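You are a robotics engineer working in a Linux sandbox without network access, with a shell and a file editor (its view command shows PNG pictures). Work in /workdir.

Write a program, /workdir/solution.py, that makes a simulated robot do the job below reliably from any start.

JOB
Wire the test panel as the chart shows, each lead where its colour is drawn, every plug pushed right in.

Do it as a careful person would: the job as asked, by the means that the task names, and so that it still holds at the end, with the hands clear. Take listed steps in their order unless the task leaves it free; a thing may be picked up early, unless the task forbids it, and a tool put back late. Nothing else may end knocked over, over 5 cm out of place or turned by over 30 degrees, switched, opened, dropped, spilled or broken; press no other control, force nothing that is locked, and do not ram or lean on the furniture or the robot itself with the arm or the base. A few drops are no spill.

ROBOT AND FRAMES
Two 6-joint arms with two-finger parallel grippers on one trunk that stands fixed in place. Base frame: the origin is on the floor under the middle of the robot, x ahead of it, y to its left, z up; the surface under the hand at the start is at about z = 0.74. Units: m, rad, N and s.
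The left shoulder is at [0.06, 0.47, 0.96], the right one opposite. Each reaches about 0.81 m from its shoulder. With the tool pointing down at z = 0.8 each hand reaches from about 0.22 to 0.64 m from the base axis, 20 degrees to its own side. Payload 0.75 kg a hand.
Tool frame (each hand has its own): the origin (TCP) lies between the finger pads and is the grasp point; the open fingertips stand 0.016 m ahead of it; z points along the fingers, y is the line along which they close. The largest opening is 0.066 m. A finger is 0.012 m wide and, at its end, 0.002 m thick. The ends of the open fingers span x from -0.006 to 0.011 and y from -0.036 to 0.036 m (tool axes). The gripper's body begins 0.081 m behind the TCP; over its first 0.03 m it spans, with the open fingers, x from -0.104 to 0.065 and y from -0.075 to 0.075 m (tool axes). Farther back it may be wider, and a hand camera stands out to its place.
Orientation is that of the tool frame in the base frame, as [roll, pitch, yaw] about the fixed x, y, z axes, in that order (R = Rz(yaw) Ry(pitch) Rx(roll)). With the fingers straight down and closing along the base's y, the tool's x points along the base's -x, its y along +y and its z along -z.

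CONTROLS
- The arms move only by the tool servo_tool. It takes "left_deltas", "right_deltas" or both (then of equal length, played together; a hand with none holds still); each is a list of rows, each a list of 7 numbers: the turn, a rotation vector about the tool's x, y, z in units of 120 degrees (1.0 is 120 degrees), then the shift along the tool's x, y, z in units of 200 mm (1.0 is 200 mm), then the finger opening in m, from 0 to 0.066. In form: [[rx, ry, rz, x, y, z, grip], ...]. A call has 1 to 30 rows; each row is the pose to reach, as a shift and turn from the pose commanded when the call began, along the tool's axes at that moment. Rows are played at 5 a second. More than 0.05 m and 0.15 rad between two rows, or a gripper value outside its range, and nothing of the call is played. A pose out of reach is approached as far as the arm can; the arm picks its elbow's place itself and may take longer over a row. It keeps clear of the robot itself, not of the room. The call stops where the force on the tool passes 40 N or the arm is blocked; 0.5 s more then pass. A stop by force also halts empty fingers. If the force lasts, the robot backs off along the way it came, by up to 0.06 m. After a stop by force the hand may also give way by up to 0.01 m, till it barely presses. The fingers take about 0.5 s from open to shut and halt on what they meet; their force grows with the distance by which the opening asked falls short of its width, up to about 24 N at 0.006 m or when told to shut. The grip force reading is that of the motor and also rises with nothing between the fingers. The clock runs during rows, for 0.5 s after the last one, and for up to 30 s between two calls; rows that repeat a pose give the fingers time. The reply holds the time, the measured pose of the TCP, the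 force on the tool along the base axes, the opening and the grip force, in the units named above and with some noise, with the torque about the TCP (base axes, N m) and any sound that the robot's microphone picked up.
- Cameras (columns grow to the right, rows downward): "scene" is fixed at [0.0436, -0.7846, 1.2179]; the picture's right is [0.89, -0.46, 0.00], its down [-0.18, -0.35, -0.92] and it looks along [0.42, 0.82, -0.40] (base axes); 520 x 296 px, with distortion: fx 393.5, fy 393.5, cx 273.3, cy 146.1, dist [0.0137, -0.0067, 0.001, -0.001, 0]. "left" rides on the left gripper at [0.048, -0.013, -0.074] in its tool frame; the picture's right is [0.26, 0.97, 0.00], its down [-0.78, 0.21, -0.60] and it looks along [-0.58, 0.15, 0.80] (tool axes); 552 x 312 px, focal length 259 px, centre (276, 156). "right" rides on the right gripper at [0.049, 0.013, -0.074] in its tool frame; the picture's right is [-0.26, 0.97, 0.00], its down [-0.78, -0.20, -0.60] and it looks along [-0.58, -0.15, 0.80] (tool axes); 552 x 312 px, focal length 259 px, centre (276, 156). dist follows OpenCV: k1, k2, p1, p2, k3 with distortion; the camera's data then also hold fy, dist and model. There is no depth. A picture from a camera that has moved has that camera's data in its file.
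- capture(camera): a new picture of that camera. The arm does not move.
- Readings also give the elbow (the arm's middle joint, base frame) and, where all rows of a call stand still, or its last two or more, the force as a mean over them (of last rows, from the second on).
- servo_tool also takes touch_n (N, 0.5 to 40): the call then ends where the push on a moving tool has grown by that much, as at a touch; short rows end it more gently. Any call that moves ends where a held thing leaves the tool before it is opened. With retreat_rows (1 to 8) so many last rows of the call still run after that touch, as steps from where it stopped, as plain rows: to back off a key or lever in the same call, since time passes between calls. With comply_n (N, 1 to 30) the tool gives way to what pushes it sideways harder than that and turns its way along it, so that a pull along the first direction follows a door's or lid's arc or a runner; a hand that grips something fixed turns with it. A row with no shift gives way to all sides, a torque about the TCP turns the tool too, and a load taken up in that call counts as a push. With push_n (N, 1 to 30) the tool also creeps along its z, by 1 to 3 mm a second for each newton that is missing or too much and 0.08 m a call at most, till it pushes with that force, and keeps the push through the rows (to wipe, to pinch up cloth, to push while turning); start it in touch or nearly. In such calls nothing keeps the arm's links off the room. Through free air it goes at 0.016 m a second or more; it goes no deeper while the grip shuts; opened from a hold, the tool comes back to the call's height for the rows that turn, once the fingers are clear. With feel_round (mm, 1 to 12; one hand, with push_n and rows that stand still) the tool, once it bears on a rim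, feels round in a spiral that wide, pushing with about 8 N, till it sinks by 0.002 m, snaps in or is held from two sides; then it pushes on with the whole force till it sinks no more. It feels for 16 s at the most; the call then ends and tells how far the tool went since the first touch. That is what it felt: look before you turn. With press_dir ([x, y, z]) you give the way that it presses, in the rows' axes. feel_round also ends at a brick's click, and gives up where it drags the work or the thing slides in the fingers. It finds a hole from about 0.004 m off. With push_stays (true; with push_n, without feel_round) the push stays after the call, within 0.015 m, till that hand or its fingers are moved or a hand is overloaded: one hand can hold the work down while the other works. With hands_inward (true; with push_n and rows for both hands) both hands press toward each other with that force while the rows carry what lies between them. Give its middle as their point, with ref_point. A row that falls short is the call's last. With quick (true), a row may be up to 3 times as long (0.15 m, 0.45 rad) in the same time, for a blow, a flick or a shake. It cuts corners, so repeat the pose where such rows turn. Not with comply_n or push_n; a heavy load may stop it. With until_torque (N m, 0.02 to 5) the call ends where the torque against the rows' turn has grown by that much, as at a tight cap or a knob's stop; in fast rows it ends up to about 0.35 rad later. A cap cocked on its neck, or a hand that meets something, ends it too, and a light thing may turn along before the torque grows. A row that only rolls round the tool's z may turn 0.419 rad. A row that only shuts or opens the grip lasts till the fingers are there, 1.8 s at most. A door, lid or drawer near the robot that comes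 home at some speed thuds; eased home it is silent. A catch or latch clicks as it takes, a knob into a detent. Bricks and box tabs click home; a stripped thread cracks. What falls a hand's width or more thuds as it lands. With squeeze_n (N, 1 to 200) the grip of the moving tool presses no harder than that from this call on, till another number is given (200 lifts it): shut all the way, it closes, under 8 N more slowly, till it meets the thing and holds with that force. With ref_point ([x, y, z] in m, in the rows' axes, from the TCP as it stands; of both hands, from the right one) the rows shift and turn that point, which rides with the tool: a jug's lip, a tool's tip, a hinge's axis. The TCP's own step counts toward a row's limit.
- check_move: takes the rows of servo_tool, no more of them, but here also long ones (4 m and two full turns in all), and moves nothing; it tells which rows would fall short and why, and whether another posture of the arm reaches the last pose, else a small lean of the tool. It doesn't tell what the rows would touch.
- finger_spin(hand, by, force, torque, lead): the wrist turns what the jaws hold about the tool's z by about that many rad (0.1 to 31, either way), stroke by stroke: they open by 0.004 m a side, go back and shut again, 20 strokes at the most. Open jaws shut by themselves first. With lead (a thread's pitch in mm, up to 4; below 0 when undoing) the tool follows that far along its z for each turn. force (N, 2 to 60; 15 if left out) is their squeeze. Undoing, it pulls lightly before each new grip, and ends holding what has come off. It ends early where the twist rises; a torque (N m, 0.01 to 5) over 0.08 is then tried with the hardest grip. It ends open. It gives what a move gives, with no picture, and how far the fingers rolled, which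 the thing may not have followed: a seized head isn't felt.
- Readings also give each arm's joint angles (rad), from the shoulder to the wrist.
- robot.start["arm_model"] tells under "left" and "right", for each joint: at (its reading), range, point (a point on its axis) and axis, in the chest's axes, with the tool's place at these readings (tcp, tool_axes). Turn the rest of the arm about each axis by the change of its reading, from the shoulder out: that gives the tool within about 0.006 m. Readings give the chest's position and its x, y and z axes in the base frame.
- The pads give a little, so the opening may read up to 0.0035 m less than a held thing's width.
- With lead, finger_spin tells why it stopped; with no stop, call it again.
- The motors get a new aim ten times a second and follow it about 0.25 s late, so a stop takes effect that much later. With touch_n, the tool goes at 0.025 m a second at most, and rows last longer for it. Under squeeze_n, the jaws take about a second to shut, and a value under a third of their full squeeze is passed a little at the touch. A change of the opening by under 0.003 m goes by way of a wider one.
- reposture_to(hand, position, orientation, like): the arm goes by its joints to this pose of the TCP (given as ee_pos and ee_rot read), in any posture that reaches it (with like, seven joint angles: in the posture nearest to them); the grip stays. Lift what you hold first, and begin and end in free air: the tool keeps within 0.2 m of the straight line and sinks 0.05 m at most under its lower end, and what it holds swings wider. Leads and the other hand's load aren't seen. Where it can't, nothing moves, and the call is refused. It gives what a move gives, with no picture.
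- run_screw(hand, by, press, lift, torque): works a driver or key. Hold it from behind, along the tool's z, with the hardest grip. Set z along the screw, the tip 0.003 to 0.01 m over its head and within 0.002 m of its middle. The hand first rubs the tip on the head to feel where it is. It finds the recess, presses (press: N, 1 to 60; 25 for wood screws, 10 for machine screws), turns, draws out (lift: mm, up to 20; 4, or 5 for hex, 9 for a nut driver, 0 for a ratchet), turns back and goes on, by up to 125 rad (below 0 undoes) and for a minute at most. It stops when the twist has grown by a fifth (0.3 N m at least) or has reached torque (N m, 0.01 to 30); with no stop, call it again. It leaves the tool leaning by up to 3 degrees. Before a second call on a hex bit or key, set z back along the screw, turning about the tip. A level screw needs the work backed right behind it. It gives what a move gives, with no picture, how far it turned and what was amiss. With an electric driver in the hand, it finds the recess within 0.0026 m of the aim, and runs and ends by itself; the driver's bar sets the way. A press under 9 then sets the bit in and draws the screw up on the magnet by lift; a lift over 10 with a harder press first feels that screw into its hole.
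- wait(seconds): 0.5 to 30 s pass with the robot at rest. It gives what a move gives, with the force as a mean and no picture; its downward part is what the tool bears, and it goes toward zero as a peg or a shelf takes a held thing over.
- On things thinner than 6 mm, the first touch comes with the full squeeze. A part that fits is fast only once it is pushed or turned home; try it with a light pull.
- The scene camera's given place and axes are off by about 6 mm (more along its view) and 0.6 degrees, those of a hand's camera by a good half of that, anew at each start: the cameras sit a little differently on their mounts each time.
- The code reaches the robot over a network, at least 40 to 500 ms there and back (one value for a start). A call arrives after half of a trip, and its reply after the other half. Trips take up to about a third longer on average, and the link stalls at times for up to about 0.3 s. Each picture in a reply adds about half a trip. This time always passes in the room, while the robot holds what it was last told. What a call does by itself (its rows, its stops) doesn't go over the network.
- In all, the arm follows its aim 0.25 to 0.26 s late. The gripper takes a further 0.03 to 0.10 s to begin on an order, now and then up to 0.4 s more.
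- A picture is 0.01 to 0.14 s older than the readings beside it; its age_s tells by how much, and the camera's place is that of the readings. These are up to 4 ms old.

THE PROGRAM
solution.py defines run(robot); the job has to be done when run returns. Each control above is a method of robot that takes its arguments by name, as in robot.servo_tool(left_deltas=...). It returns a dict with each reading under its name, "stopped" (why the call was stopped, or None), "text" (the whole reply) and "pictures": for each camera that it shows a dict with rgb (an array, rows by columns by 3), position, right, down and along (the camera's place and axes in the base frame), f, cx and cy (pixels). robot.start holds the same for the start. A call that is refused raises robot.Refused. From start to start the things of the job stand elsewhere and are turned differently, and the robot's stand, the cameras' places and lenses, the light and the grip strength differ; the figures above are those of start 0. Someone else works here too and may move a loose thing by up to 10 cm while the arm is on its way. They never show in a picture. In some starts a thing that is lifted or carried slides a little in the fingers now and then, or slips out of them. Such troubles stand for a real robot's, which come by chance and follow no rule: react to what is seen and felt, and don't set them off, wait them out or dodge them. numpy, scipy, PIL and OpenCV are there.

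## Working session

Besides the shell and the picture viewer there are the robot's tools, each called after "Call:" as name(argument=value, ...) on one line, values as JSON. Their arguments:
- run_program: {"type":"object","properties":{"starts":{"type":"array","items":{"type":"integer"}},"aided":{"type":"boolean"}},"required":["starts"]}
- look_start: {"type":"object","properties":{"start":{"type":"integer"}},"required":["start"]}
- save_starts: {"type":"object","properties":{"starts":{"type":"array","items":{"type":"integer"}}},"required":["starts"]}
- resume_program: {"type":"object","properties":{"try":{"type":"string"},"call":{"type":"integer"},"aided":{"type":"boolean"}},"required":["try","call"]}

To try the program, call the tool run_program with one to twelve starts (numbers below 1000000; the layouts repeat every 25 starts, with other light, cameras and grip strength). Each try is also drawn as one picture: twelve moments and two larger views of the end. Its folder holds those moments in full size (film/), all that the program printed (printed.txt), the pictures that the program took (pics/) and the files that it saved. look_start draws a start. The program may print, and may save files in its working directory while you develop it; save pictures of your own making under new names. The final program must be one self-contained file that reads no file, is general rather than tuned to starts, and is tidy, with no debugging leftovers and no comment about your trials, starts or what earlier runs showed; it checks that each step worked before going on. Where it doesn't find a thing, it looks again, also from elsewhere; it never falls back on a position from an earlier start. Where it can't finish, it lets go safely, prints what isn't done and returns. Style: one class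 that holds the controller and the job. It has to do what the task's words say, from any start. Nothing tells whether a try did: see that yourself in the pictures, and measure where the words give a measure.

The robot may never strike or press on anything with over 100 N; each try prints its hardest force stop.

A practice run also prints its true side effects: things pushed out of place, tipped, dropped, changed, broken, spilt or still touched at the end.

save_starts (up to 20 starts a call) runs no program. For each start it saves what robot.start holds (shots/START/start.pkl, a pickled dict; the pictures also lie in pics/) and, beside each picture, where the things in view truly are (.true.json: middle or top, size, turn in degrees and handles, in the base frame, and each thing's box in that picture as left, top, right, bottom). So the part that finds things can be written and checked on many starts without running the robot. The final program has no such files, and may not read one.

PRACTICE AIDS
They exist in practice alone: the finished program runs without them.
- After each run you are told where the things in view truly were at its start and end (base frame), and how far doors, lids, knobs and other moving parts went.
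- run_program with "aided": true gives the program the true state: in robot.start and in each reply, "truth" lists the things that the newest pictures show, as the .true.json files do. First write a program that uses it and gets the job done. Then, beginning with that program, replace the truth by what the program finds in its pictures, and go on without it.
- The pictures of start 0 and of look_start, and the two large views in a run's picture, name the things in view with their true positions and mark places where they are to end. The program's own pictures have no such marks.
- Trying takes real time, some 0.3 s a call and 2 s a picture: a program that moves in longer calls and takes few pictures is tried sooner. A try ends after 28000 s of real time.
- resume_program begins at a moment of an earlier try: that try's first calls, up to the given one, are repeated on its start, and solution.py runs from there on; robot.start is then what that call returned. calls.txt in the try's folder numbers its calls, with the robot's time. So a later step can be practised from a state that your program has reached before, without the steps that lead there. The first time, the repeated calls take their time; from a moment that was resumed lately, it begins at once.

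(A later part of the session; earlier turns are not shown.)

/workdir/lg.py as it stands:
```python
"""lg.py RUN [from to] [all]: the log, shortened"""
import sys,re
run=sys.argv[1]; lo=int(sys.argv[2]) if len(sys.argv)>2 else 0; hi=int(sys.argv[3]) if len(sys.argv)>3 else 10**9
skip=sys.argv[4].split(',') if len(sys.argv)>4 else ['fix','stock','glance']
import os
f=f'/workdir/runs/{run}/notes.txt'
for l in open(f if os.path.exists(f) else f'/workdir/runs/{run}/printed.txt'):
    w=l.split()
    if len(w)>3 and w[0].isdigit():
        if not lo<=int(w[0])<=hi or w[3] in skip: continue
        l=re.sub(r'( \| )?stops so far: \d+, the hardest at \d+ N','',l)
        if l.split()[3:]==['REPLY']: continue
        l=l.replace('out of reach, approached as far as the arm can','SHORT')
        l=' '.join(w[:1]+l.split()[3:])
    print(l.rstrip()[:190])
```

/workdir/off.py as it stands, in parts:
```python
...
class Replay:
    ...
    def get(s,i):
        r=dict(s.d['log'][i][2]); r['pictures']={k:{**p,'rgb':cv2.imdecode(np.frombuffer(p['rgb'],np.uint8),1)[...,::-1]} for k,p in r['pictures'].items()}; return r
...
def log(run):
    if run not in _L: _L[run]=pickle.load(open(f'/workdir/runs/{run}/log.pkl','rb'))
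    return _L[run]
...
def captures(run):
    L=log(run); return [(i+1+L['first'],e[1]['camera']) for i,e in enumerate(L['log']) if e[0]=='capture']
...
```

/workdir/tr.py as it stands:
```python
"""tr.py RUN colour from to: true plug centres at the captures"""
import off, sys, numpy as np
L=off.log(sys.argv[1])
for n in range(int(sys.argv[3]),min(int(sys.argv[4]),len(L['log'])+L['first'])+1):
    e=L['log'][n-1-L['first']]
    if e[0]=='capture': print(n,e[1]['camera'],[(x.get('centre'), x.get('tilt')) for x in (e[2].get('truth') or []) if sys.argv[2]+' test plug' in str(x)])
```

```bash
cd /workdir; for s in 0 2 8 21 16 3; do echo == $s; python lg.py 037_start$s 0 999 none | grep -E " (TRIAL|TROUBLE|REPLY|insert|air|pick|push|pull|flat)" | sed -E 's/ \[[-0-9., ]*,[-0-9., ]*\]$//' | cut -c1-130; done; tail -1 runs/037_start0/notes.txt
```

```text
== 0
34 pick (5, 12) right 0.681 52 [0.0273 0.4535 -0.8908]
36 flat -0.8948 0.112 0.8659 [0.6784] 0.8601 [0.5669]
38 flat -2.171 -0.01457 0.8464 [0.6469] 0.8422 [0.5927]
40 flat -1.831 -0.01838 0.7999 [0.6899] 0.7951 [0.6049]
46 in air []
48 in air [([0.393, -0.001, 0.933], [0.06, -0.04, 1.0], [0.94, 0.94])]
48 air grasp left 0.2716 85 0 [0.9701 0.1989 -0.1391] 0.1197
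56 insert 5 right 50
71 TRIAL 1.5 [0.9 1.8] False True [0.2 0.7 -3.9] shift [0.6 -0.1 -2] 3.453
78 TRIAL 1.5 [-1.9 -0.7] True True [-1.3 -0.3 -3.9] shift [0.224 0.0016 -0.5048] 0.9575
88 TRIAL 1.5 [1.9 -0.7] False True [0.4 1.4 -4.3] shift [-0.0531 -0.2195 -1.253] 2.283
98 TRIAL 1.5 [-0.9 1.8] False True [0.7 1.2 -4] shift [0 0 0] 0
108 TRIAL 3 [-0.6 -1.9] False True [-3.2 -2 -8.3] shift [0 0 0] 0
120 TRIAL 3 [1.7 1] False True [0.8 2.6 -5.1] shift [0 0 0] 0
130 TRIAL 3 [-2 0.4] False False [-1.1 0.8 -1.9] shift [1.2 0 -10.9] 19.6
143 TRIAL 3 [1.2 -1.6] False True [3.4 1.6 -3.6] shift [-3.2 0.6 -11.8] 24.03
144 REPLY stopped in row 4 (right hand): the force on the tool passed its limit at 40 N (the readings are from after the stop); th
144 TROUBLE an arm did not get to its goal
156 in air []
158 in air [([0.399, -0.016, 0.937], [-0.26, -0.26, 0.93], [0.85, 0.77])]
158 air grasp right 0.7172 44 0 [0.8512 0.0384 -0.5234] 0.0407
166 insert 5 right 5
196 push 0 [-0.4 0.3 -9.2]
197 push 3 [0.3 0.6 -11]
198 REPLY heard: snap
198 push 7 [0.4 0.4 -14.9]
199 push 11 [0.5 0.2 -14.9]
205 in air []
207 in air [([0.403, -0.053, 0.936], [0.11, 0.15, 0.98], [0.88, 0.82])]
207 air grasp right 0.4054 30 0 [0.2795 0.1834 -0.9425] -0.02746
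220 insert 12 right 25
237 TRIAL 1.5 [-0.5 1.9] False True [-1.3 -0 -3.5] shift [-0.9696 -0.0343 0.384] -2.138
247 TRIAL 1.5 [-0.9 -1.8] False False [-1.3 -0.5 -2.8] shift [-0.9349 -0.3451 0.8057] -0.8861
258 TRIAL 1.5 [1.9 0.7] False True [1.5 0.2 -3.7] shift [0.4773 0.3019 0.0658] 0.8631
269 TRIAL 1.5 [-1.8 0.8] True True [0.3 0.1 -3.4] shift [-0.1221 -0.2971 -0.8306] -0.5247
278 TRIAL 3 [0.8 -1.8] True True [0.7 -0.2 -3.4] shift [0.6608 0.5931 0.0355] 1.665
287 TRIAL 3 [0.6 1.9] False True [-0.4 0.5 -6.8] shift [0.1162 -0.11 -0.4019] 0.5279
298 TRIAL 3 [-1.7 -1] False True [-3 -1 -6.1] shift [-2 -0.1 2.3] -1.186
308 TRIAL 3 [2 -0.4] False True [-0.6 -0.2 -7.2] shift [-0.2847 0.0002 -0.1358] -0.1877
329 push 0 [-2.4 -1.3 -9.2]
330 push 3 [-0.3 0 -10.5]
331 REPLY heard: snap
331 push 7 [0.4 -0.4 -13.5]
332 push 11 [1.7 0 -14.3]
== 2
33 pick (5, 12) left 0.2091 45 [0.0182 0.7377 -0.6749]
35 flat -0.8202 -0.03573 0.8831 [0.699] 0.869 [0.6685]
37 flat -1.919 -0.01614 0.6162 [0.6544] 0.6053 [0.5425]
39 flat -1.799 -0.0233 0.6112 [0.7122] 0.6099 [0.547]
46 in air []
48 in air [([0.374, -0.023, 0.928], [-0.0, -0.03, 1.0], [0.83, 0.91])]
48 air grasp right 0.9654 44 0.3714 [0.746 0.0384 -0.6648] 0.03904
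56 insert 5 left -30
70 TRIAL 1.5 [0.9 1.8] False True [-0.1 0.4 -5.4] shift [0.2232 -0.059 -0.0428] 0.6983
80 TRIAL 1.5 [-1.9 -0.7] True True [-0.5 0.5 -3] shift [-0.0155 0.1187 0.1579] 0.2089
93 TRIAL 1.5 [1.9 -0.7] False True [2.3 -1.3 -5.2] shift [1.6 -0.4 -2.5] 5.226
103 TRIAL 1.5 [-0.9 1.8] False True [-1.7 0.5 -4.5] shift [-0.9 0.5 1.6] -2.115
119 TRIAL 3 [-0.6 -1.9] False True [-0.6 0.5 -9.4] shift [-0.6705 -0.0454 0.5146] -1.922
138 TRIAL 3 [1.7 1] False False [4.4 1.6 -1] shift [1.4 0.1 -1.9] 3.702
148 TRIAL 3 [-2 0.4] False True [-1.5 1.2 -8.9] shift [-0.8229 -0.0924 1.28] -1.951
156 TRIAL 3 [1.2 -1.6] False True [0.4 -0.1 -10.2] shift [0.1511 -0.0777 -0.3285] 0.2129
165 push 0 [0.6 -0.7 -4.8]
176 push 0 [1.3 -1 -4.6]
187 push 0 [0.7 -0.7 -5.2]
188 push 3 [1.1 -0.6 -11.6]
189 REPLY heard: snap
189 push 7 [1.1 -0.2 -16.1]
190 push 11 [1.1 -0.1 -16.1]
193 insert 12 right 15
208 TRIAL 1.5 [-0.5 1.9] False True [-0.1 0.2 -4.6] shift [0.8077 0.1759 -0.9143] 2.322
217 TRIAL 1.5 [-0.9 -1.8] True True [-1.7 -0.2 -3.6] shift [-0.1293 -0.1751 0.4675] -0.429
226 TRIAL 1.5 [1.9 0.7] False True [0.2 0.1 -5.2] shift [0.7038 -0.1407 -0.6382] 2.097
236 TRIAL 1.5 [-1.8 0.8] False True [-1.5 -0.9 -4.1] shift [-0.4622 -0.0387 0.6955] -0.3667
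246 TRIAL 3 [0.8 -1.8] False False [2.7 -0.7 -0.8] shift [0.4141 -0.1429 -0.7162] 0.2443
256 TRIAL 3 [0.6 1.9] False True [-0.9 -0 -8.1] shift [0.0588 0.1141 -0.1367] 0.6609
268 TRIAL 3 [-1.7 -1] False True [-3.9 -1.5 -7.4] shift [-2.3 0.3 2.2] -5.417
278 TRIAL 3 [2 -0.4] False True [-3.1 -0.5 -7.6] shift [-1.6 -0.1 1.3] -5.261
283 push 0 [-0.6 0.1 -8.8]
284 REPLY heard: snap
284 push 3 [-1.3 -0 -14.2]
285 push 7 [-0.7 0.1 -15.6]
286 push 11 [-0.2 0.3 -15.8]
== 8
34 pick (5, 12) right 0.6007 45 [-0.0025 0.7078 -0.7064]
36 flat -0.08695 -0.0137 0.9008 [0.6734] 0.9009 [0.602]
38 flat 1.041 -0.0335 0.8971 [0.7847] 0.8796 [0.7244]
40 flat -0.07658 -0.03076 0.8904 [0.777] 0.8821 [0.7486]
47 in air []
49 in air [([0.417, -0.018, 0.916], [-0.03, -0.05, 1.0], [0.83, 0.85])]
49 air grasp left 0.2594 85 0 [0.9793 0.1964 -0.0494] 0.1254
57 insert 5 right 60
73 TRIAL 1.5 [0.9 1.8] False True [1.1 0.4 -5.5] shift [0.3886 0.0454 -1.051] 2.062
80 TRIAL 1.5 [-1.9 -0.7] True True [0.4 -0.3 -3.4] shift [0.0093 0.0157 0.1916] -0.1933
86 TRIAL 1.5 [1.9 -0.7] True True [0.6 -0.2 -3.7] shift [0.1185 0.0047 -0.1833] 0.9475
94 TRIAL 1.5 [-0.9 1.8] False True [-0.3 -0.8 -4.9] shift [-0.4179 -0.1437 0.3279] -1.021
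105 TRIAL 3 [-0.6 -1.9] False True [-1.1 -2.6 -7.8] shift [-2.1 -0.1 2] -6.219
117 TRIAL 3 [1.7 1] False True [0.4 0.1 -8.2] shift [0.0732 -0.2899 0.1226] -0.1936
125 TRIAL 3 [-2 0.4] False True [-0.1 -2.4 -5.6] shift [-1.9 0.4 1.4] -3.533
135 TRIAL 3 [1.2 -1.6] True True [0.8 -0.5 -4.2] shift [-0.0633 -0.1455 0.1592] -0.1274
142 push 0 [0.7 -0 -9.9]
143 push 3 [1.9 0.9 -11.9]
145 push 7 [1.1 1.2 -14.2]
147 push 11 [1.1 1.3 -14.4]
149 push 14 [1.1 1.4 -14.4]
151 pull [0.6 1.6 -13.4]
152 REPLY heard: snap
158 in air []
160 in air []
162 in air [([0.46, -0.114, 0.92], [-0.06, -0.76, 0.65], [0.52, 0.61, 0.62])]
162 air grasp right 1.14 30 0 [0.3188 0.9188 -0.2328] 0.04972
173 insert 12 right 35
187 TRIAL 1.5 [-0.5 1.9] False True [0.7 0.8 -4.5] shift [1.101 -0.1939 -0.8511] 2.29
195 TRIAL 1.5 [-0.9 -1.8] True True [-0.9 -0.2 -3.7] shift [-0.0711 0.0696 0.0562] -0.2156
207 TRIAL 1.5 [1.9 0.7] False True [1 0.9 -4.4] shift [0.832 -0.0481 -0.9821] 1.54
215 TRIAL 1.5 [-1.8 0.8] False True [-0.2 -0.3 -3.9] shift [-0.1616 0.0322 0.2142] -0.1349
223 TRIAL 3 [0.8 -1.8] True True [-0.2 -0 -4] shift [-0.1995 -0.0096 -0.1104] -0.948
229 TRIAL 3 [0.6 1.9] True True [0.1 0.7 -3.9] shift [0.2829 -0.0896 0.2346] 1.356
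239 TRIAL 3 [-1.7 -1] False True [-2.7 -1.7 -6.4] shift [-2.8 0.2 1.4] -5.327
250 TRIAL 3 [2 -0.4] False True [-0.2 0.1 -6.9] shift [0.2591 -0.0258 -0.0808] 1.423
254 push 0 [-1.7 -0.9 -8.9]
255 push 3 [0.3 0.3 -10.7]
256 REPLY heard: snap
256 push 7 [0.2 0 -15.5]
257 push 11 [0.2 0.1 -15.5]
== 21
33 pick (5, 12) left 0.3525 52 [0.0043 0.6307 -0.7761]
35 flat 1.398 -0.04122 0.9069 [0.7424] 0.8965 [0.5882]
37 flat 0.6926 -0.04525 0.8515 [0.7747] 0.8446 [0.663]
39 flat 0.2489 0.04924 0.8923 [0.6858] 0.885 [0.706]
46 in air []
48 in air [([0.408, -0.014, 0.926], [0.22, -0.09, 0.97], [0.75, 0.9])]
48 air grasp right 1.133 44 0.3714 [0.5641 0.217 -0.7967] 0.03356
56 insert 5 left -25
72 TRIAL 1.5 [0.9 1.8] False True [-0.4 0.2 -5.4] shift [-0.9969 0.1667 1.272] -2.311
84 TRIAL 1.5 [-1.9 -0.7] False True [-1.9 1.3 -8.7] shift [-1.1 -0.1 1.6] -2.959
92 TRIAL 1.5 [1.9 -0.7] False True [1.9 -0.8 -5.7] shift [1.2 0.2 -1.9] 3.591
102 TRIAL 1.5 [-0.9 1.8] False True [-1.3 1.1 -4.9] shift [-0.6517 0.0286 0.9466] -1.952
112 TRIAL 3 [-0.6 -1.9] False True [0 0.5 -9.7] shift [0.1299 -0.2543 -0.3535] 0.3055
120 TRIAL 3 [1.7 1] True True [0 0.6 -4.3] shift [-0.5234 -0.1392 0.6704] -1.363
128 TRIAL 3 [-2 0.4] False True [-3.1 1.7 -9.7] shift [-3.4 -0.1 3.5] -8.253
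137 TRIAL 3 [1.2 -1.6] False True [0.3 -0.5 -9.8] shift [-0.2308 0.1302 0.1653] -0.5
154 push 0 [0 0 -8.7]
155 push 3 [-0.2 0.6 -11.5]
156 REPLY heard: snap
156 push 7 [0.4 0.3 -16.3]
157 push 11 [0.3 0.5 -16.2]
160 insert 12 right 35
173 TRIAL 1.5 [-0.5 1.9] False True [-1.4 -0.4 -4.6] shift [0.5236 -0.0042 -0.4939] 1.009
186 TRIAL 1.5 [-0.9 -1.8] False True [-2.3 -1.2 -3.9] shift [-0.9064 0.0051 0.8141] -1.214
195 TRIAL 1.5 [1.9 0.7] False True [0.6 1.1 -5] shift [2.1 -0 -1.8] 3.477
206 TRIAL 1.5 [-1.8 0.8] False True [-1.6 -0.6 -3.9] shift [0.3814 -0.0824 -0.0994] 1.4
214 TRIAL 3 [0.8 -1.8] False True [-3 -1.9 -7.5] shift [-1.9 0 2] -3.324
223 TRIAL 3 [0.6 1.9] False True [-0.2 1 -7] shift [2.3 0.1 -2.4] 4.623
233 TRIAL 3 [-1.7 -1] True True [-1.6 -1.1 -3.6] shift [-0.4537 -0.1724 0.806] -0.9862
243 TRIAL 3 [2 -0.4] False True [-1.8 -1.1 -8.5] shift [-0.6972 0.1936 0.1868] -1.602
252 push 0 [-0.4 0.2 -8.9]
253 REPLY heard: snap
253 push 3 [-1 0 -14.7]
254 push 7 [-0.7 0.4 -15.4]
255 push 11 [-0.6 0.8 -15.7]
== 16
33 pick (5, 12) left 0.2547 45 [0.0601 0.2106 -0.9757]
45 in air []
47 in air [([0.422, -0.016, 0.917], [0.19, -0.06, 0.98], [0.91, 0.91])]
47 air grasp right 0.9707 38 0.3714 [0.4873 0.3004 -0.8199] 0.03198
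63 in air []
65 in air []
67 in air [([0.341, 0.029, 0.948], [0.17, -0.17, 0.97], [0.13, 0.91, 0.88])]
67 air grasp left 1.025 49 -0.3714 [0.6235 0.4123 -0.6642] 0.0289
79 insert 5 right 35
94 TRIAL 1.5 [0.9 1.8] False True [1.4 0.6 -5] shift [3.1 0.2 -2.7] 8.104
109 TRIAL 1.5 [-1.9 -0.7] True True [-1.9 -1.4 -3.2] shift [-1.354 -0.4257 1.019] -3.435
119 TRIAL 1.5 [1.9 -0.7] False True [0.4 0.2 -5.1] shift [1.056 0.2317 -1.005] 1.763
127 TRIAL 1.5 [-0.9 1.8] True True [-0.7 -0.7 -4.2] shift [-0.1278 -0.213 0.2958] -0.4293
135 TRIAL 3 [-0.6 -1.9] True True [-0.5 -1.1 -3.7] shift [-0.0989 0.0821 0.0323] -0.04839
143 TRIAL 3 [1.7 1] False True [-1.3 -1.5 -8.7] shift [-1.165 -0.0926 0.8394] -2.233
153 TRIAL 3 [-2 0.4] False True [-3.4 -2.6 -8.6] shift [-3.9 -0.2 2.6] -7.118
162 TRIAL 3 [1.2 -1.6] False True [-2.6 -2 -9] shift [-4.3 0.3 1.7] -7.767
166 push 0 [-0.2 -0.2 -8.9]
167 push 3 [0.2 -0.4 -12.3]
168 REPLY heard: snap
168 push 7 [0.7 -0 -16.5]
169 push 11 [0.6 -0 -16.4]
172 insert 12 left -35
185 TRIAL 1.5 [-0.5 1.9] False True [-1 0.2 -4.6] shift [-0.5382 0.1592 0.5589] -0.9295
194 TRIAL 1.5 [-0.9 -1.8] True True [-0.5 0.2 -3.7] shift [-0.0187 0.1469 0.1194] 0.2095
200 TRIAL 1.5 [1.9 0.7] True True [-0.5 -0 -4] shift [-0.0735 -0.2383 -0.1211] -0.6925
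211 TRIAL 1.5 [-1.8 0.8] False True [-0.6 0.8 -4.9] shift [-0.3352 0.1753 0.455] -0.1365
225 TRIAL 3 [0.8 -1.8] False True [0.3 -0.6 -9] shift [-1.276 -0.2983 1.065] -3.245
231 TRIAL 3 [0.6 1.9] True True [-0.1 0.3 -3.5] shift [0.0456 0.1336 -0.1785] 0.217
240 TRIAL 3 [-1.7 -1] False True [-0.8 0.3 -7.2] shift [-0.4945 0.0843 0.5804] -0.5325
251 TRIAL 3 [2 -0.4] False True [-0 0 -8.9] shift [-1.7 -0.3 1.4] -3.701
270 push 0 [0.6 -0.5 -8.8]
271 push 3 [1.3 -0.8 -11]
272 REPLY heard: snap
272 push 7 [1.8 -0.5 -14.8]
273 push 11 [1.6 -0.4 -14.9]
== 3
34 pick (5, 12) right 0.5796 45 [0.0322 0.5835 -0.8114]
36 flat 0.9977 0.07038 0.6605 [0.7187] 0.6534 [0.6896]
38 flat -1.011 -0.01904 0.5662 [0.7526] 0.5697 [0.7059]
40 flat -1.166 -0.01929 0.5473 [0.6903] 0.5475 [0.6498]
47 in air []
49 in air [([0.412, -0.007, 0.936], [0.06, -0.03, 1.0], [0.82, 0.81])]
49 air grasp left 0.2721 85 0 [0.9701 0.1984 -0.1397] 0.1197
59 insert 5 right 55
80 TRIAL 1.5 [0.9 1.8] False True [0.6 0.7 -5.2] shift [0.0098 -0.1729 -0.4308] 0.4252
88 TRIAL 1.5 [-1.9 -0.7] False True [-0.5 -0.4 -3.4] shift [-0.2236 -0.0725 0.4417] -0.5848
96 TRIAL 1.5 [1.9 -0.7] True True [0.4 -0 -4.1] shift [1.8 0.3 -2.3] 5.524
109 TRIAL 1.5 [-0.9 1.8] False False [0.3 2.9 -0.4] shift [-1.5 -0.2 1.8] -3.954
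117 TRIAL 3 [-0.6 -1.9] False True [-3.1 -2.6 -8.9] shift [-0.6855 -0.0171 1.047] -2.524
128 TRIAL 3 [1.7 1] False True [-1.3 -0.5 -9.4] shift [0.4862 0.0717 -0.8539] 1.382
140 TRIAL 3 [-2 0.4] False True [-2.9 -2 -9.4] shift [-0.9 -0.3 1.7] -1.136
150 TRIAL 3 [1.2 -1.6] True True [-0.5 -0.4 -3.2] shift [-0.1213 -0.0442 0.0048] -0.9461
154 push 0 [-1.4 -1.2 -8.8]
155 push 3 [-0 -0.3 -11.8]
157 push 7 [-0.2 0.6 -11.5]
158 REPLY heard: snap
158 push 11 [0.7 0.9 -15.4]
164 in air []
166 in air [([0.442, -0.061, 0.936], [-0.0, 0.06, 1.0], [0.75, 0.73])]
166 air grasp right 0.2994 30 0 [0.3167 0.3341 -0.8878] -0.02532
177 insert 12 right 35
191 TRIAL 1.5 [-0.5 1.9] False True [0.1 0.5 -4] shift [0.4958 -0.2755 -0.1021] 1.286
197 TRIAL 1.5 [-0.9 -1.8] True True [-0.3 -0.4 -3.4] shift [-0.5667 -0.013 0.4223] -1.387
206 TRIAL 1.5 [1.9 0.7] False True [0.9 0.5 -4.3] shift [0.6027 -0.0717 -0.6166] 0.994
214 TRIAL 1.5 [-1.8 0.8] True True [-0 0.1 -3.6] shift [-0.3919 0.0461 -0.011] -1.179
223 TRIAL 3 [0.8 -1.8] True True [-0.4 0 -3.8] shift [0.0024 -0.036 0.4053] 0.9692
232 TRIAL 3 [0.6 1.9] False True [-0.5 -0.5 -7.2] shift [-0.5348 -0.0169 0.3596] -0.6949
240 TRIAL 3 [-1.7 -1] False True [-3.2 -1.9 -7.5] shift [-3.1 0.1 2.6] -3.045
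248 TRIAL 3 [2 -0.4] True True [-0.2 0.1 -4.7] shift [0.1157 -0.0214 -0.0362] 0.1712
252 push 0 [-0.7 -0.7 -8.1]
253 push 3 [1.2 0.7 -11.2]
254 REPLY heard: snap
254 push 7 [1.3 0.6 -15.5]
255 push 11 [1.2 0.6 -15.5]
 335   555   971 MARK (5, 12)
```

```bash
cd /workdir && python tr.py 037_start8 yellow 136 200 | cut -c1-120 | uniq -f2; python lg.py 037_start8 136 175 fix | cut -c1-170; python - <<'E'
import off
L=off.log('037_start3'); last=None
for i,e in enumerate(L['log']):
    if e[0]=='capture':
        t=[x for x in (e[2].get('truth') or []) if 'panel' in x.get('name','') or 'socket' in x.get('name','')]
        s=str([(x['name'],x.get('centre'),x.get('top'),x.get('yaw')) for x in t][:2])
        if t and s!=last: print(i+1,s[:200]); last=s
print(set(x['name'] for e in L['log'] if e[0]=='capture' for x in (e[2].get('truth') or [])))
E
```

```text
142 right [([0.544, -0.195, 0.809], 1), ([0.431, -0.166, 0.896], 36)]
145 right [([0.544, -0.194, 0.805], 2), ([0.431, -0.166, 0.896], 36)]
151 right [([0.544, -0.194, 0.806], 2), ([0.432, -0.166, 0.895], 36)]
158 right [([0.543, -0.194, 0.805], 2), ([0.458, -0.115, 0.92], 52)]
162 right [([0.543, -0.194, 0.805], 2), ([0.458, -0.115, 0.92], 51)]
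164 right [([0.543, -0.194, 0.805], 2), ([0.458, -0.115, 0.919], 51)]
168 right [([0.543, -0.194, 0.805], 2), ([0.459, -0.114, 0.919], 51)]
170 right [([0.543, -0.194, 0.805], 2), ([0.46, -0.114, 0.918], 52)]
175 right [([0.543, -0.194, 0.805], 2), ([0.488, -0.194, 0.848], 1)]
177 right [([0.543, -0.194, 0.805], 2), ([0.489, -0.196, 0.83], 0)]
186 right [([0.543, -0.194, 0.805], 1), ([0.488, -0.194, 0.831], 2)]
194 right [([0.543, -0.194, 0.805], 1), ([0.489, -0.193, 0.83], 0)]
140 dip [0.9 0.3 -4.4] [-1.9, -0.5, 4.9]
142 hold right [17.1 -0.3 32.1] 36.7 [0.4417] was [16.4 -0.5 33.5] 36.46 [0.3757] 1.111
142 push 0 [0.7 -0 -9.9] [-2.8, -3.4, 7.8]
143 push 3 [1.9 0.9 -11.9] [-3.3, -3.2, 13.1]
145 hold right [16.8 -0.7 33.6] 36.55 [0.3582] was [16.4 -0.5 33.5] 36.46 [0.3582] 0.9706
145 push 7 [1.1 1.2 -14.2] [-3.0, -2.9, 18.1]
147 hold right [16.8 -0.8 33.4] 36.71 [0.3815] was [16.4 -0.5 33.5] 36.46 [0.3815] 0.8032
147 push 11 [1.1 1.3 -14.4] [-4.5, -1.6, 22.1]
149 hold right [16.8 -0.8 33.4] 36.86 [0.3689] was [16.4 -0.5 33.5] 36.46 [0.3689] 0.6484
149 push 14 [1.1 1.4 -14.4] [-2.1, -0.2, 22.2]
151 hold right [16.7 -0.8 33.4] 36.68 [0.361] was [16.4 -0.5 33.5] 36.46 [0.361] 0.6258
151 pull [0.6 1.6 -13.4] [5.6, 1.6, -14.5]
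152 REPLY heard: snap
155 MARK (5, 12)
158 in air []
160 in air []
162 in air [([0.46, -0.114, 0.92], [-0.06, -0.76, 0.65], [0.52, 0.61, 0.62])]
162 air grasp right 1.14 30 0 [0.3188 0.9188 -0.2328] 0.04972
164 plug [0.4621 -0.1115 0.9197] [0.0017 -0.7222 0.6917] [0.5416] 0.7698 [2 2.7 -0] miss [-1 -1.6 46.8]
166 plug [0.4612 -0.1138 0.9195] [0.025 -0.6982 0.7155] [0.5317] 0.7543 [-1 -2.3 -0.2] miss [-0.3 0.7 13.1]
168 plug [0.4621 -0.1133 0.9195] [0.0595 -0.6841 0.7269] [0.5372] 0.7738 [0.9297 0.4861 -0.0028] miss [-0.8336 0.2084 0.48]
169 width 0.0113
170 hold right [16.6 -0.3 33.9] 23.43 [0.5243] was [19.4 0 34] 34.35 [0.4115] 6.858
173 MARK (5, 12)
173 insert 12 right 35
175 hold right [16.2 -0.1 34.3] 23.56 [0.5422] was [16.6 -0.3 33.9] 23.43 [0.5422] 0.5551
{'black test lead', 'orange test plug', 'orange test lead', 'yellow test plug', 'yellow test lead', 'pink test lead', 'black test plug', 'red test plug', 'red test lead', 'green test lead', 'pink test plug', 'blue test lead'}
```

```bash
cd /workdir && python off.py 037_start8 3 1.1 136-160 && python - <<'E'
import off
print([c for c in off.captures('037_start8') if 130<c[0]<162])
E
python tr.py 037_start3 yellow 60 260 | cut -c1-120 | awk '{print $1,$2,$3,$4,$5,$6,$7,$8,$9,$10}' | awk 'NR%3==0'; python lg.py 037_start3 0 260 none | grep -E "calibrated"
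```

```text
[(134, 'right'), (135, 'left'), (142, 'right'), (145, 'right'), (147, 'right'), (149, 'right'), (151, 'right'), (158, 'right'), (160, 'right')]
65 left [([0.451, -0.117, 0.922], 48), ([0.545, -0.143, 0.831], 2)]
87 right [([0.45, -0.116, 0.915], 48), ([0.544, -0.145, 0.831], 0)]
96 left [([0.45, -0.116, 0.915], 48), ([0.545, -0.144, 0.831], 0)]
116 right [([0.449, -0.116, 0.914], 49), ([0.544, -0.143, 0.831], 3)]
128 left [([0.449, -0.116, 0.913], 49), ([0.541, -0.145, 0.831], 1)]
149 right [([0.449, -0.117, 0.913], 49), ([0.539, -0.148, 0.829], 1)]
157 right [([0.449, -0.117, 0.913], 49), ([0.539, -0.146, 0.807], 7)]
168 right [([0.441, -0.064, 0.929], 2), ([0.537, -0.148, 0.804], 0)]
174 right [([0.442, -0.064, 0.929], 1), ([0.537, -0.147, 0.804], 0)]
182 left [([0.484, -0.144, 0.828], 5), ([0.537, -0.147, 0.804], 0)]
196 right [([0.483, -0.145, 0.83], 2), ([0.537, -0.147, 0.804], 0)]
206 left [([0.483, -0.145, 0.829], 5), ([0.538, -0.147, 0.804], 0)]
222 right [([0.483, -0.146, 0.829], 4), ([0.537, -0.147, 0.804], 0)]
232 left [([0.483, -0.145, 0.83], 2), ([0.538, -0.147, 0.804], 0)]
247 right [([0.481, -0.146, 0.831], 1), ([0.537, -0.147, 0.804], 0)]
259 scene [([0.482, -0.146, 0.803], 1), ([0.537, -0.147, 0.804], 0)]
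25 calibrated [0.4882 -0.0246 0.7944 0.0133] 0.2457 1.656
```

View /workdir/v/a.png

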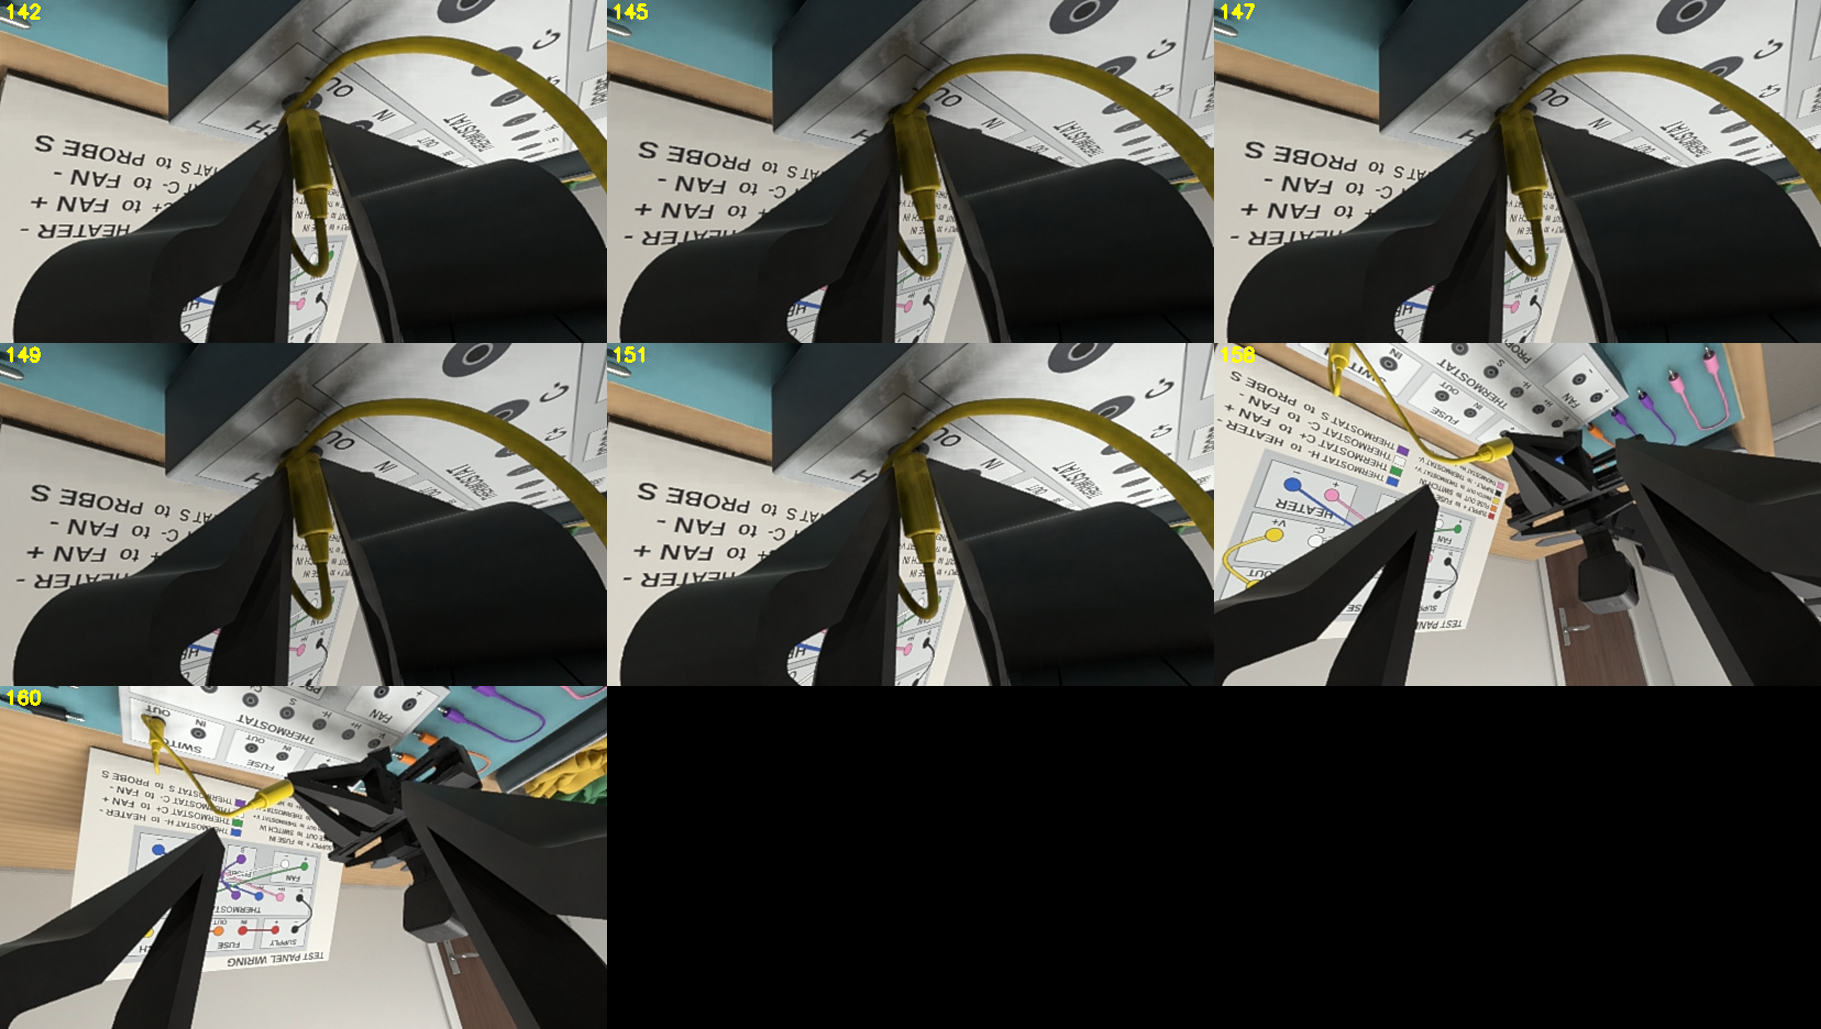

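```bash
cd /workdir && python lg.py 037_start16 28 68 fix | cut -c1-200; python tr.py 037_start16 yellow 28 44; python off.py 037_start16 4 0.8 30-43; for s in 0 2 8 21 16 3; do python - <<E
import off
L=off.log('037_start$s')
for i,e in enumerate(L['log'][:60]):
    if e[0]=='servo_tool':
        r=e[2]
        for h in ('left','right'):
            if 0.007<r[h+'_width']<0.014: print($s,i+1,h,r[h+'_joint angles']); break
        else: continue
        break
E
done
```

```text
29 share {5: 'right', 12: 'left'} {('left', 5): inf, ('left', 12): 0.7, ('right', 5): 0.4, ('right', 12): 0.4}
33 found [([0.365, 0.072, 0.758], [-0.05, -1.0, 0.07], [0.75, 0.93]), ([0.326, 0.073, 0.756], [-0.23, -0.81, 0.54], [0.93, 0.64]), ([0.369, 0.08, 0.745], [-0.02, -1.0, -0.0], [0.32, 0.97])]
33 pick (5, 12) left 0.2547 45 [0.0601 0.2106 -0.9757]
35 plug [0.3255 0.0736 0.7552] [-0.0695 -0.8555 0.5132] [0.4422] 0.8375 [-0.502 0.8315 -1.161] miss [-4.6 -0.6 42.6]
37 plug [0.3258 0.0733 0.754] [-0.0396 -0.8639 0.5021] [0.4371] 0.848 [0.3054 -0.2861 -1.254] miss [-1.3 0.2 14.8]
39 plug [0.326 0.0725 0.7527] [-0.0479 -0.8477 0.5283] [0.3518] 0.8236 [0.1812 -0.7946 -1.245] miss [-2.9 -0.1 0.8]
40 width 0.0111
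42 hold left [31.6 0.5 17.8] 73.93 [0.7291] was [20 -0 36.5] 44.49 [0.2761] 15.22
42 MARK (5, 12)
45 in air []
47 in air [([0.422, -0.016, 0.917], [0.19, -0.06, 0.98], [0.91, 0.91])]
47 air grasp right 0.9707 38 0.3714 [0.4873 0.3004 -0.8199] 0.03198
49 plug [0.4216 -0.0156 0.9178] [0.0764 -0.0647 0.995] [0.6542] 0.8804 [-0.7617 -0.0333 0.6428] miss [-0.6 -1.3 43.9]
51 plug [0.4209 -0.0156 0.9186] [0.1364 -0.0583 0.9889] [0.6658] 0.9046 [-0.6721 -0.0082 0.7608] miss [2.4 -1.1 14.6]
53 plug [0.4208 -0.0156 0.9183] [0.0744 -0.06 0.9954] [0.7138] 0.9418 [-0.0769 0.0035 -0.2803] miss [1.239 -1.377 0.3449]
54 width 0.0109
55 hold right [21.9 0.4 37.1] 31.67 [0.5958] was [22.9 -0 32.8] 37.92 [0.2888] 8.512
55 MARK (5, 12)
63 in air []
65 in air []
67 in air [([0.341, 0.029, 0.948], [0.17, -0.17, 0.97], [0.13, 0.91, 0.88])]
67 air grasp left 1.025 49 -0.3714 [0.6235 0.4123 -0.6642] 0.0289
29 left [([0.322, 0.08, 0.757], 90), ([0.362, 0.08, 0.757], 90)]
31 left [([0.322, 0.08, 0.757], 90), ([0.362, 0.08, 0.757], 90)]
33 left [([0.322, 0.08, 0.757], 90), ([0.362, 0.08, 0.757], 90)]
35 left [([0.322, 0.08, 0.757], 90), ([0.362, 0.08, 0.757], 90)]
37 left [([0.322, 0.08, 0.757], 90), ([0.362, 0.08, 0.757], 90)]
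39 left [([0.322, 0.08, 0.757], 90), ([0.362, 0.08, 0.757], 90)]
42 left [([0.324, 0.082, 0.784], 91), ([0.362, 0.08, 0.757], 90)]
0 41 right [1.002, 0.74, 0.0, 1.552, 0.504, 0.515, 2.241]
2 40 left [1.162, 1.019, 0.0, 1.114, -0.281, 1.758, -0.25]
8 41 right [0.85, 0.686, 0.0, 1.874, 1.688, 0.52, 0.792]
21 40 left [1.072, 0.998, 0.0, 1.098, -0.339, 1.642, -0.387]
16 40 left [1.058, 0.812, 0.0, 1.339, -0.223, 1.185, -0.766]
3 41 right [0.904, 0.784, 0.0, 1.529, 0.866, 0.456, 1.862]
```

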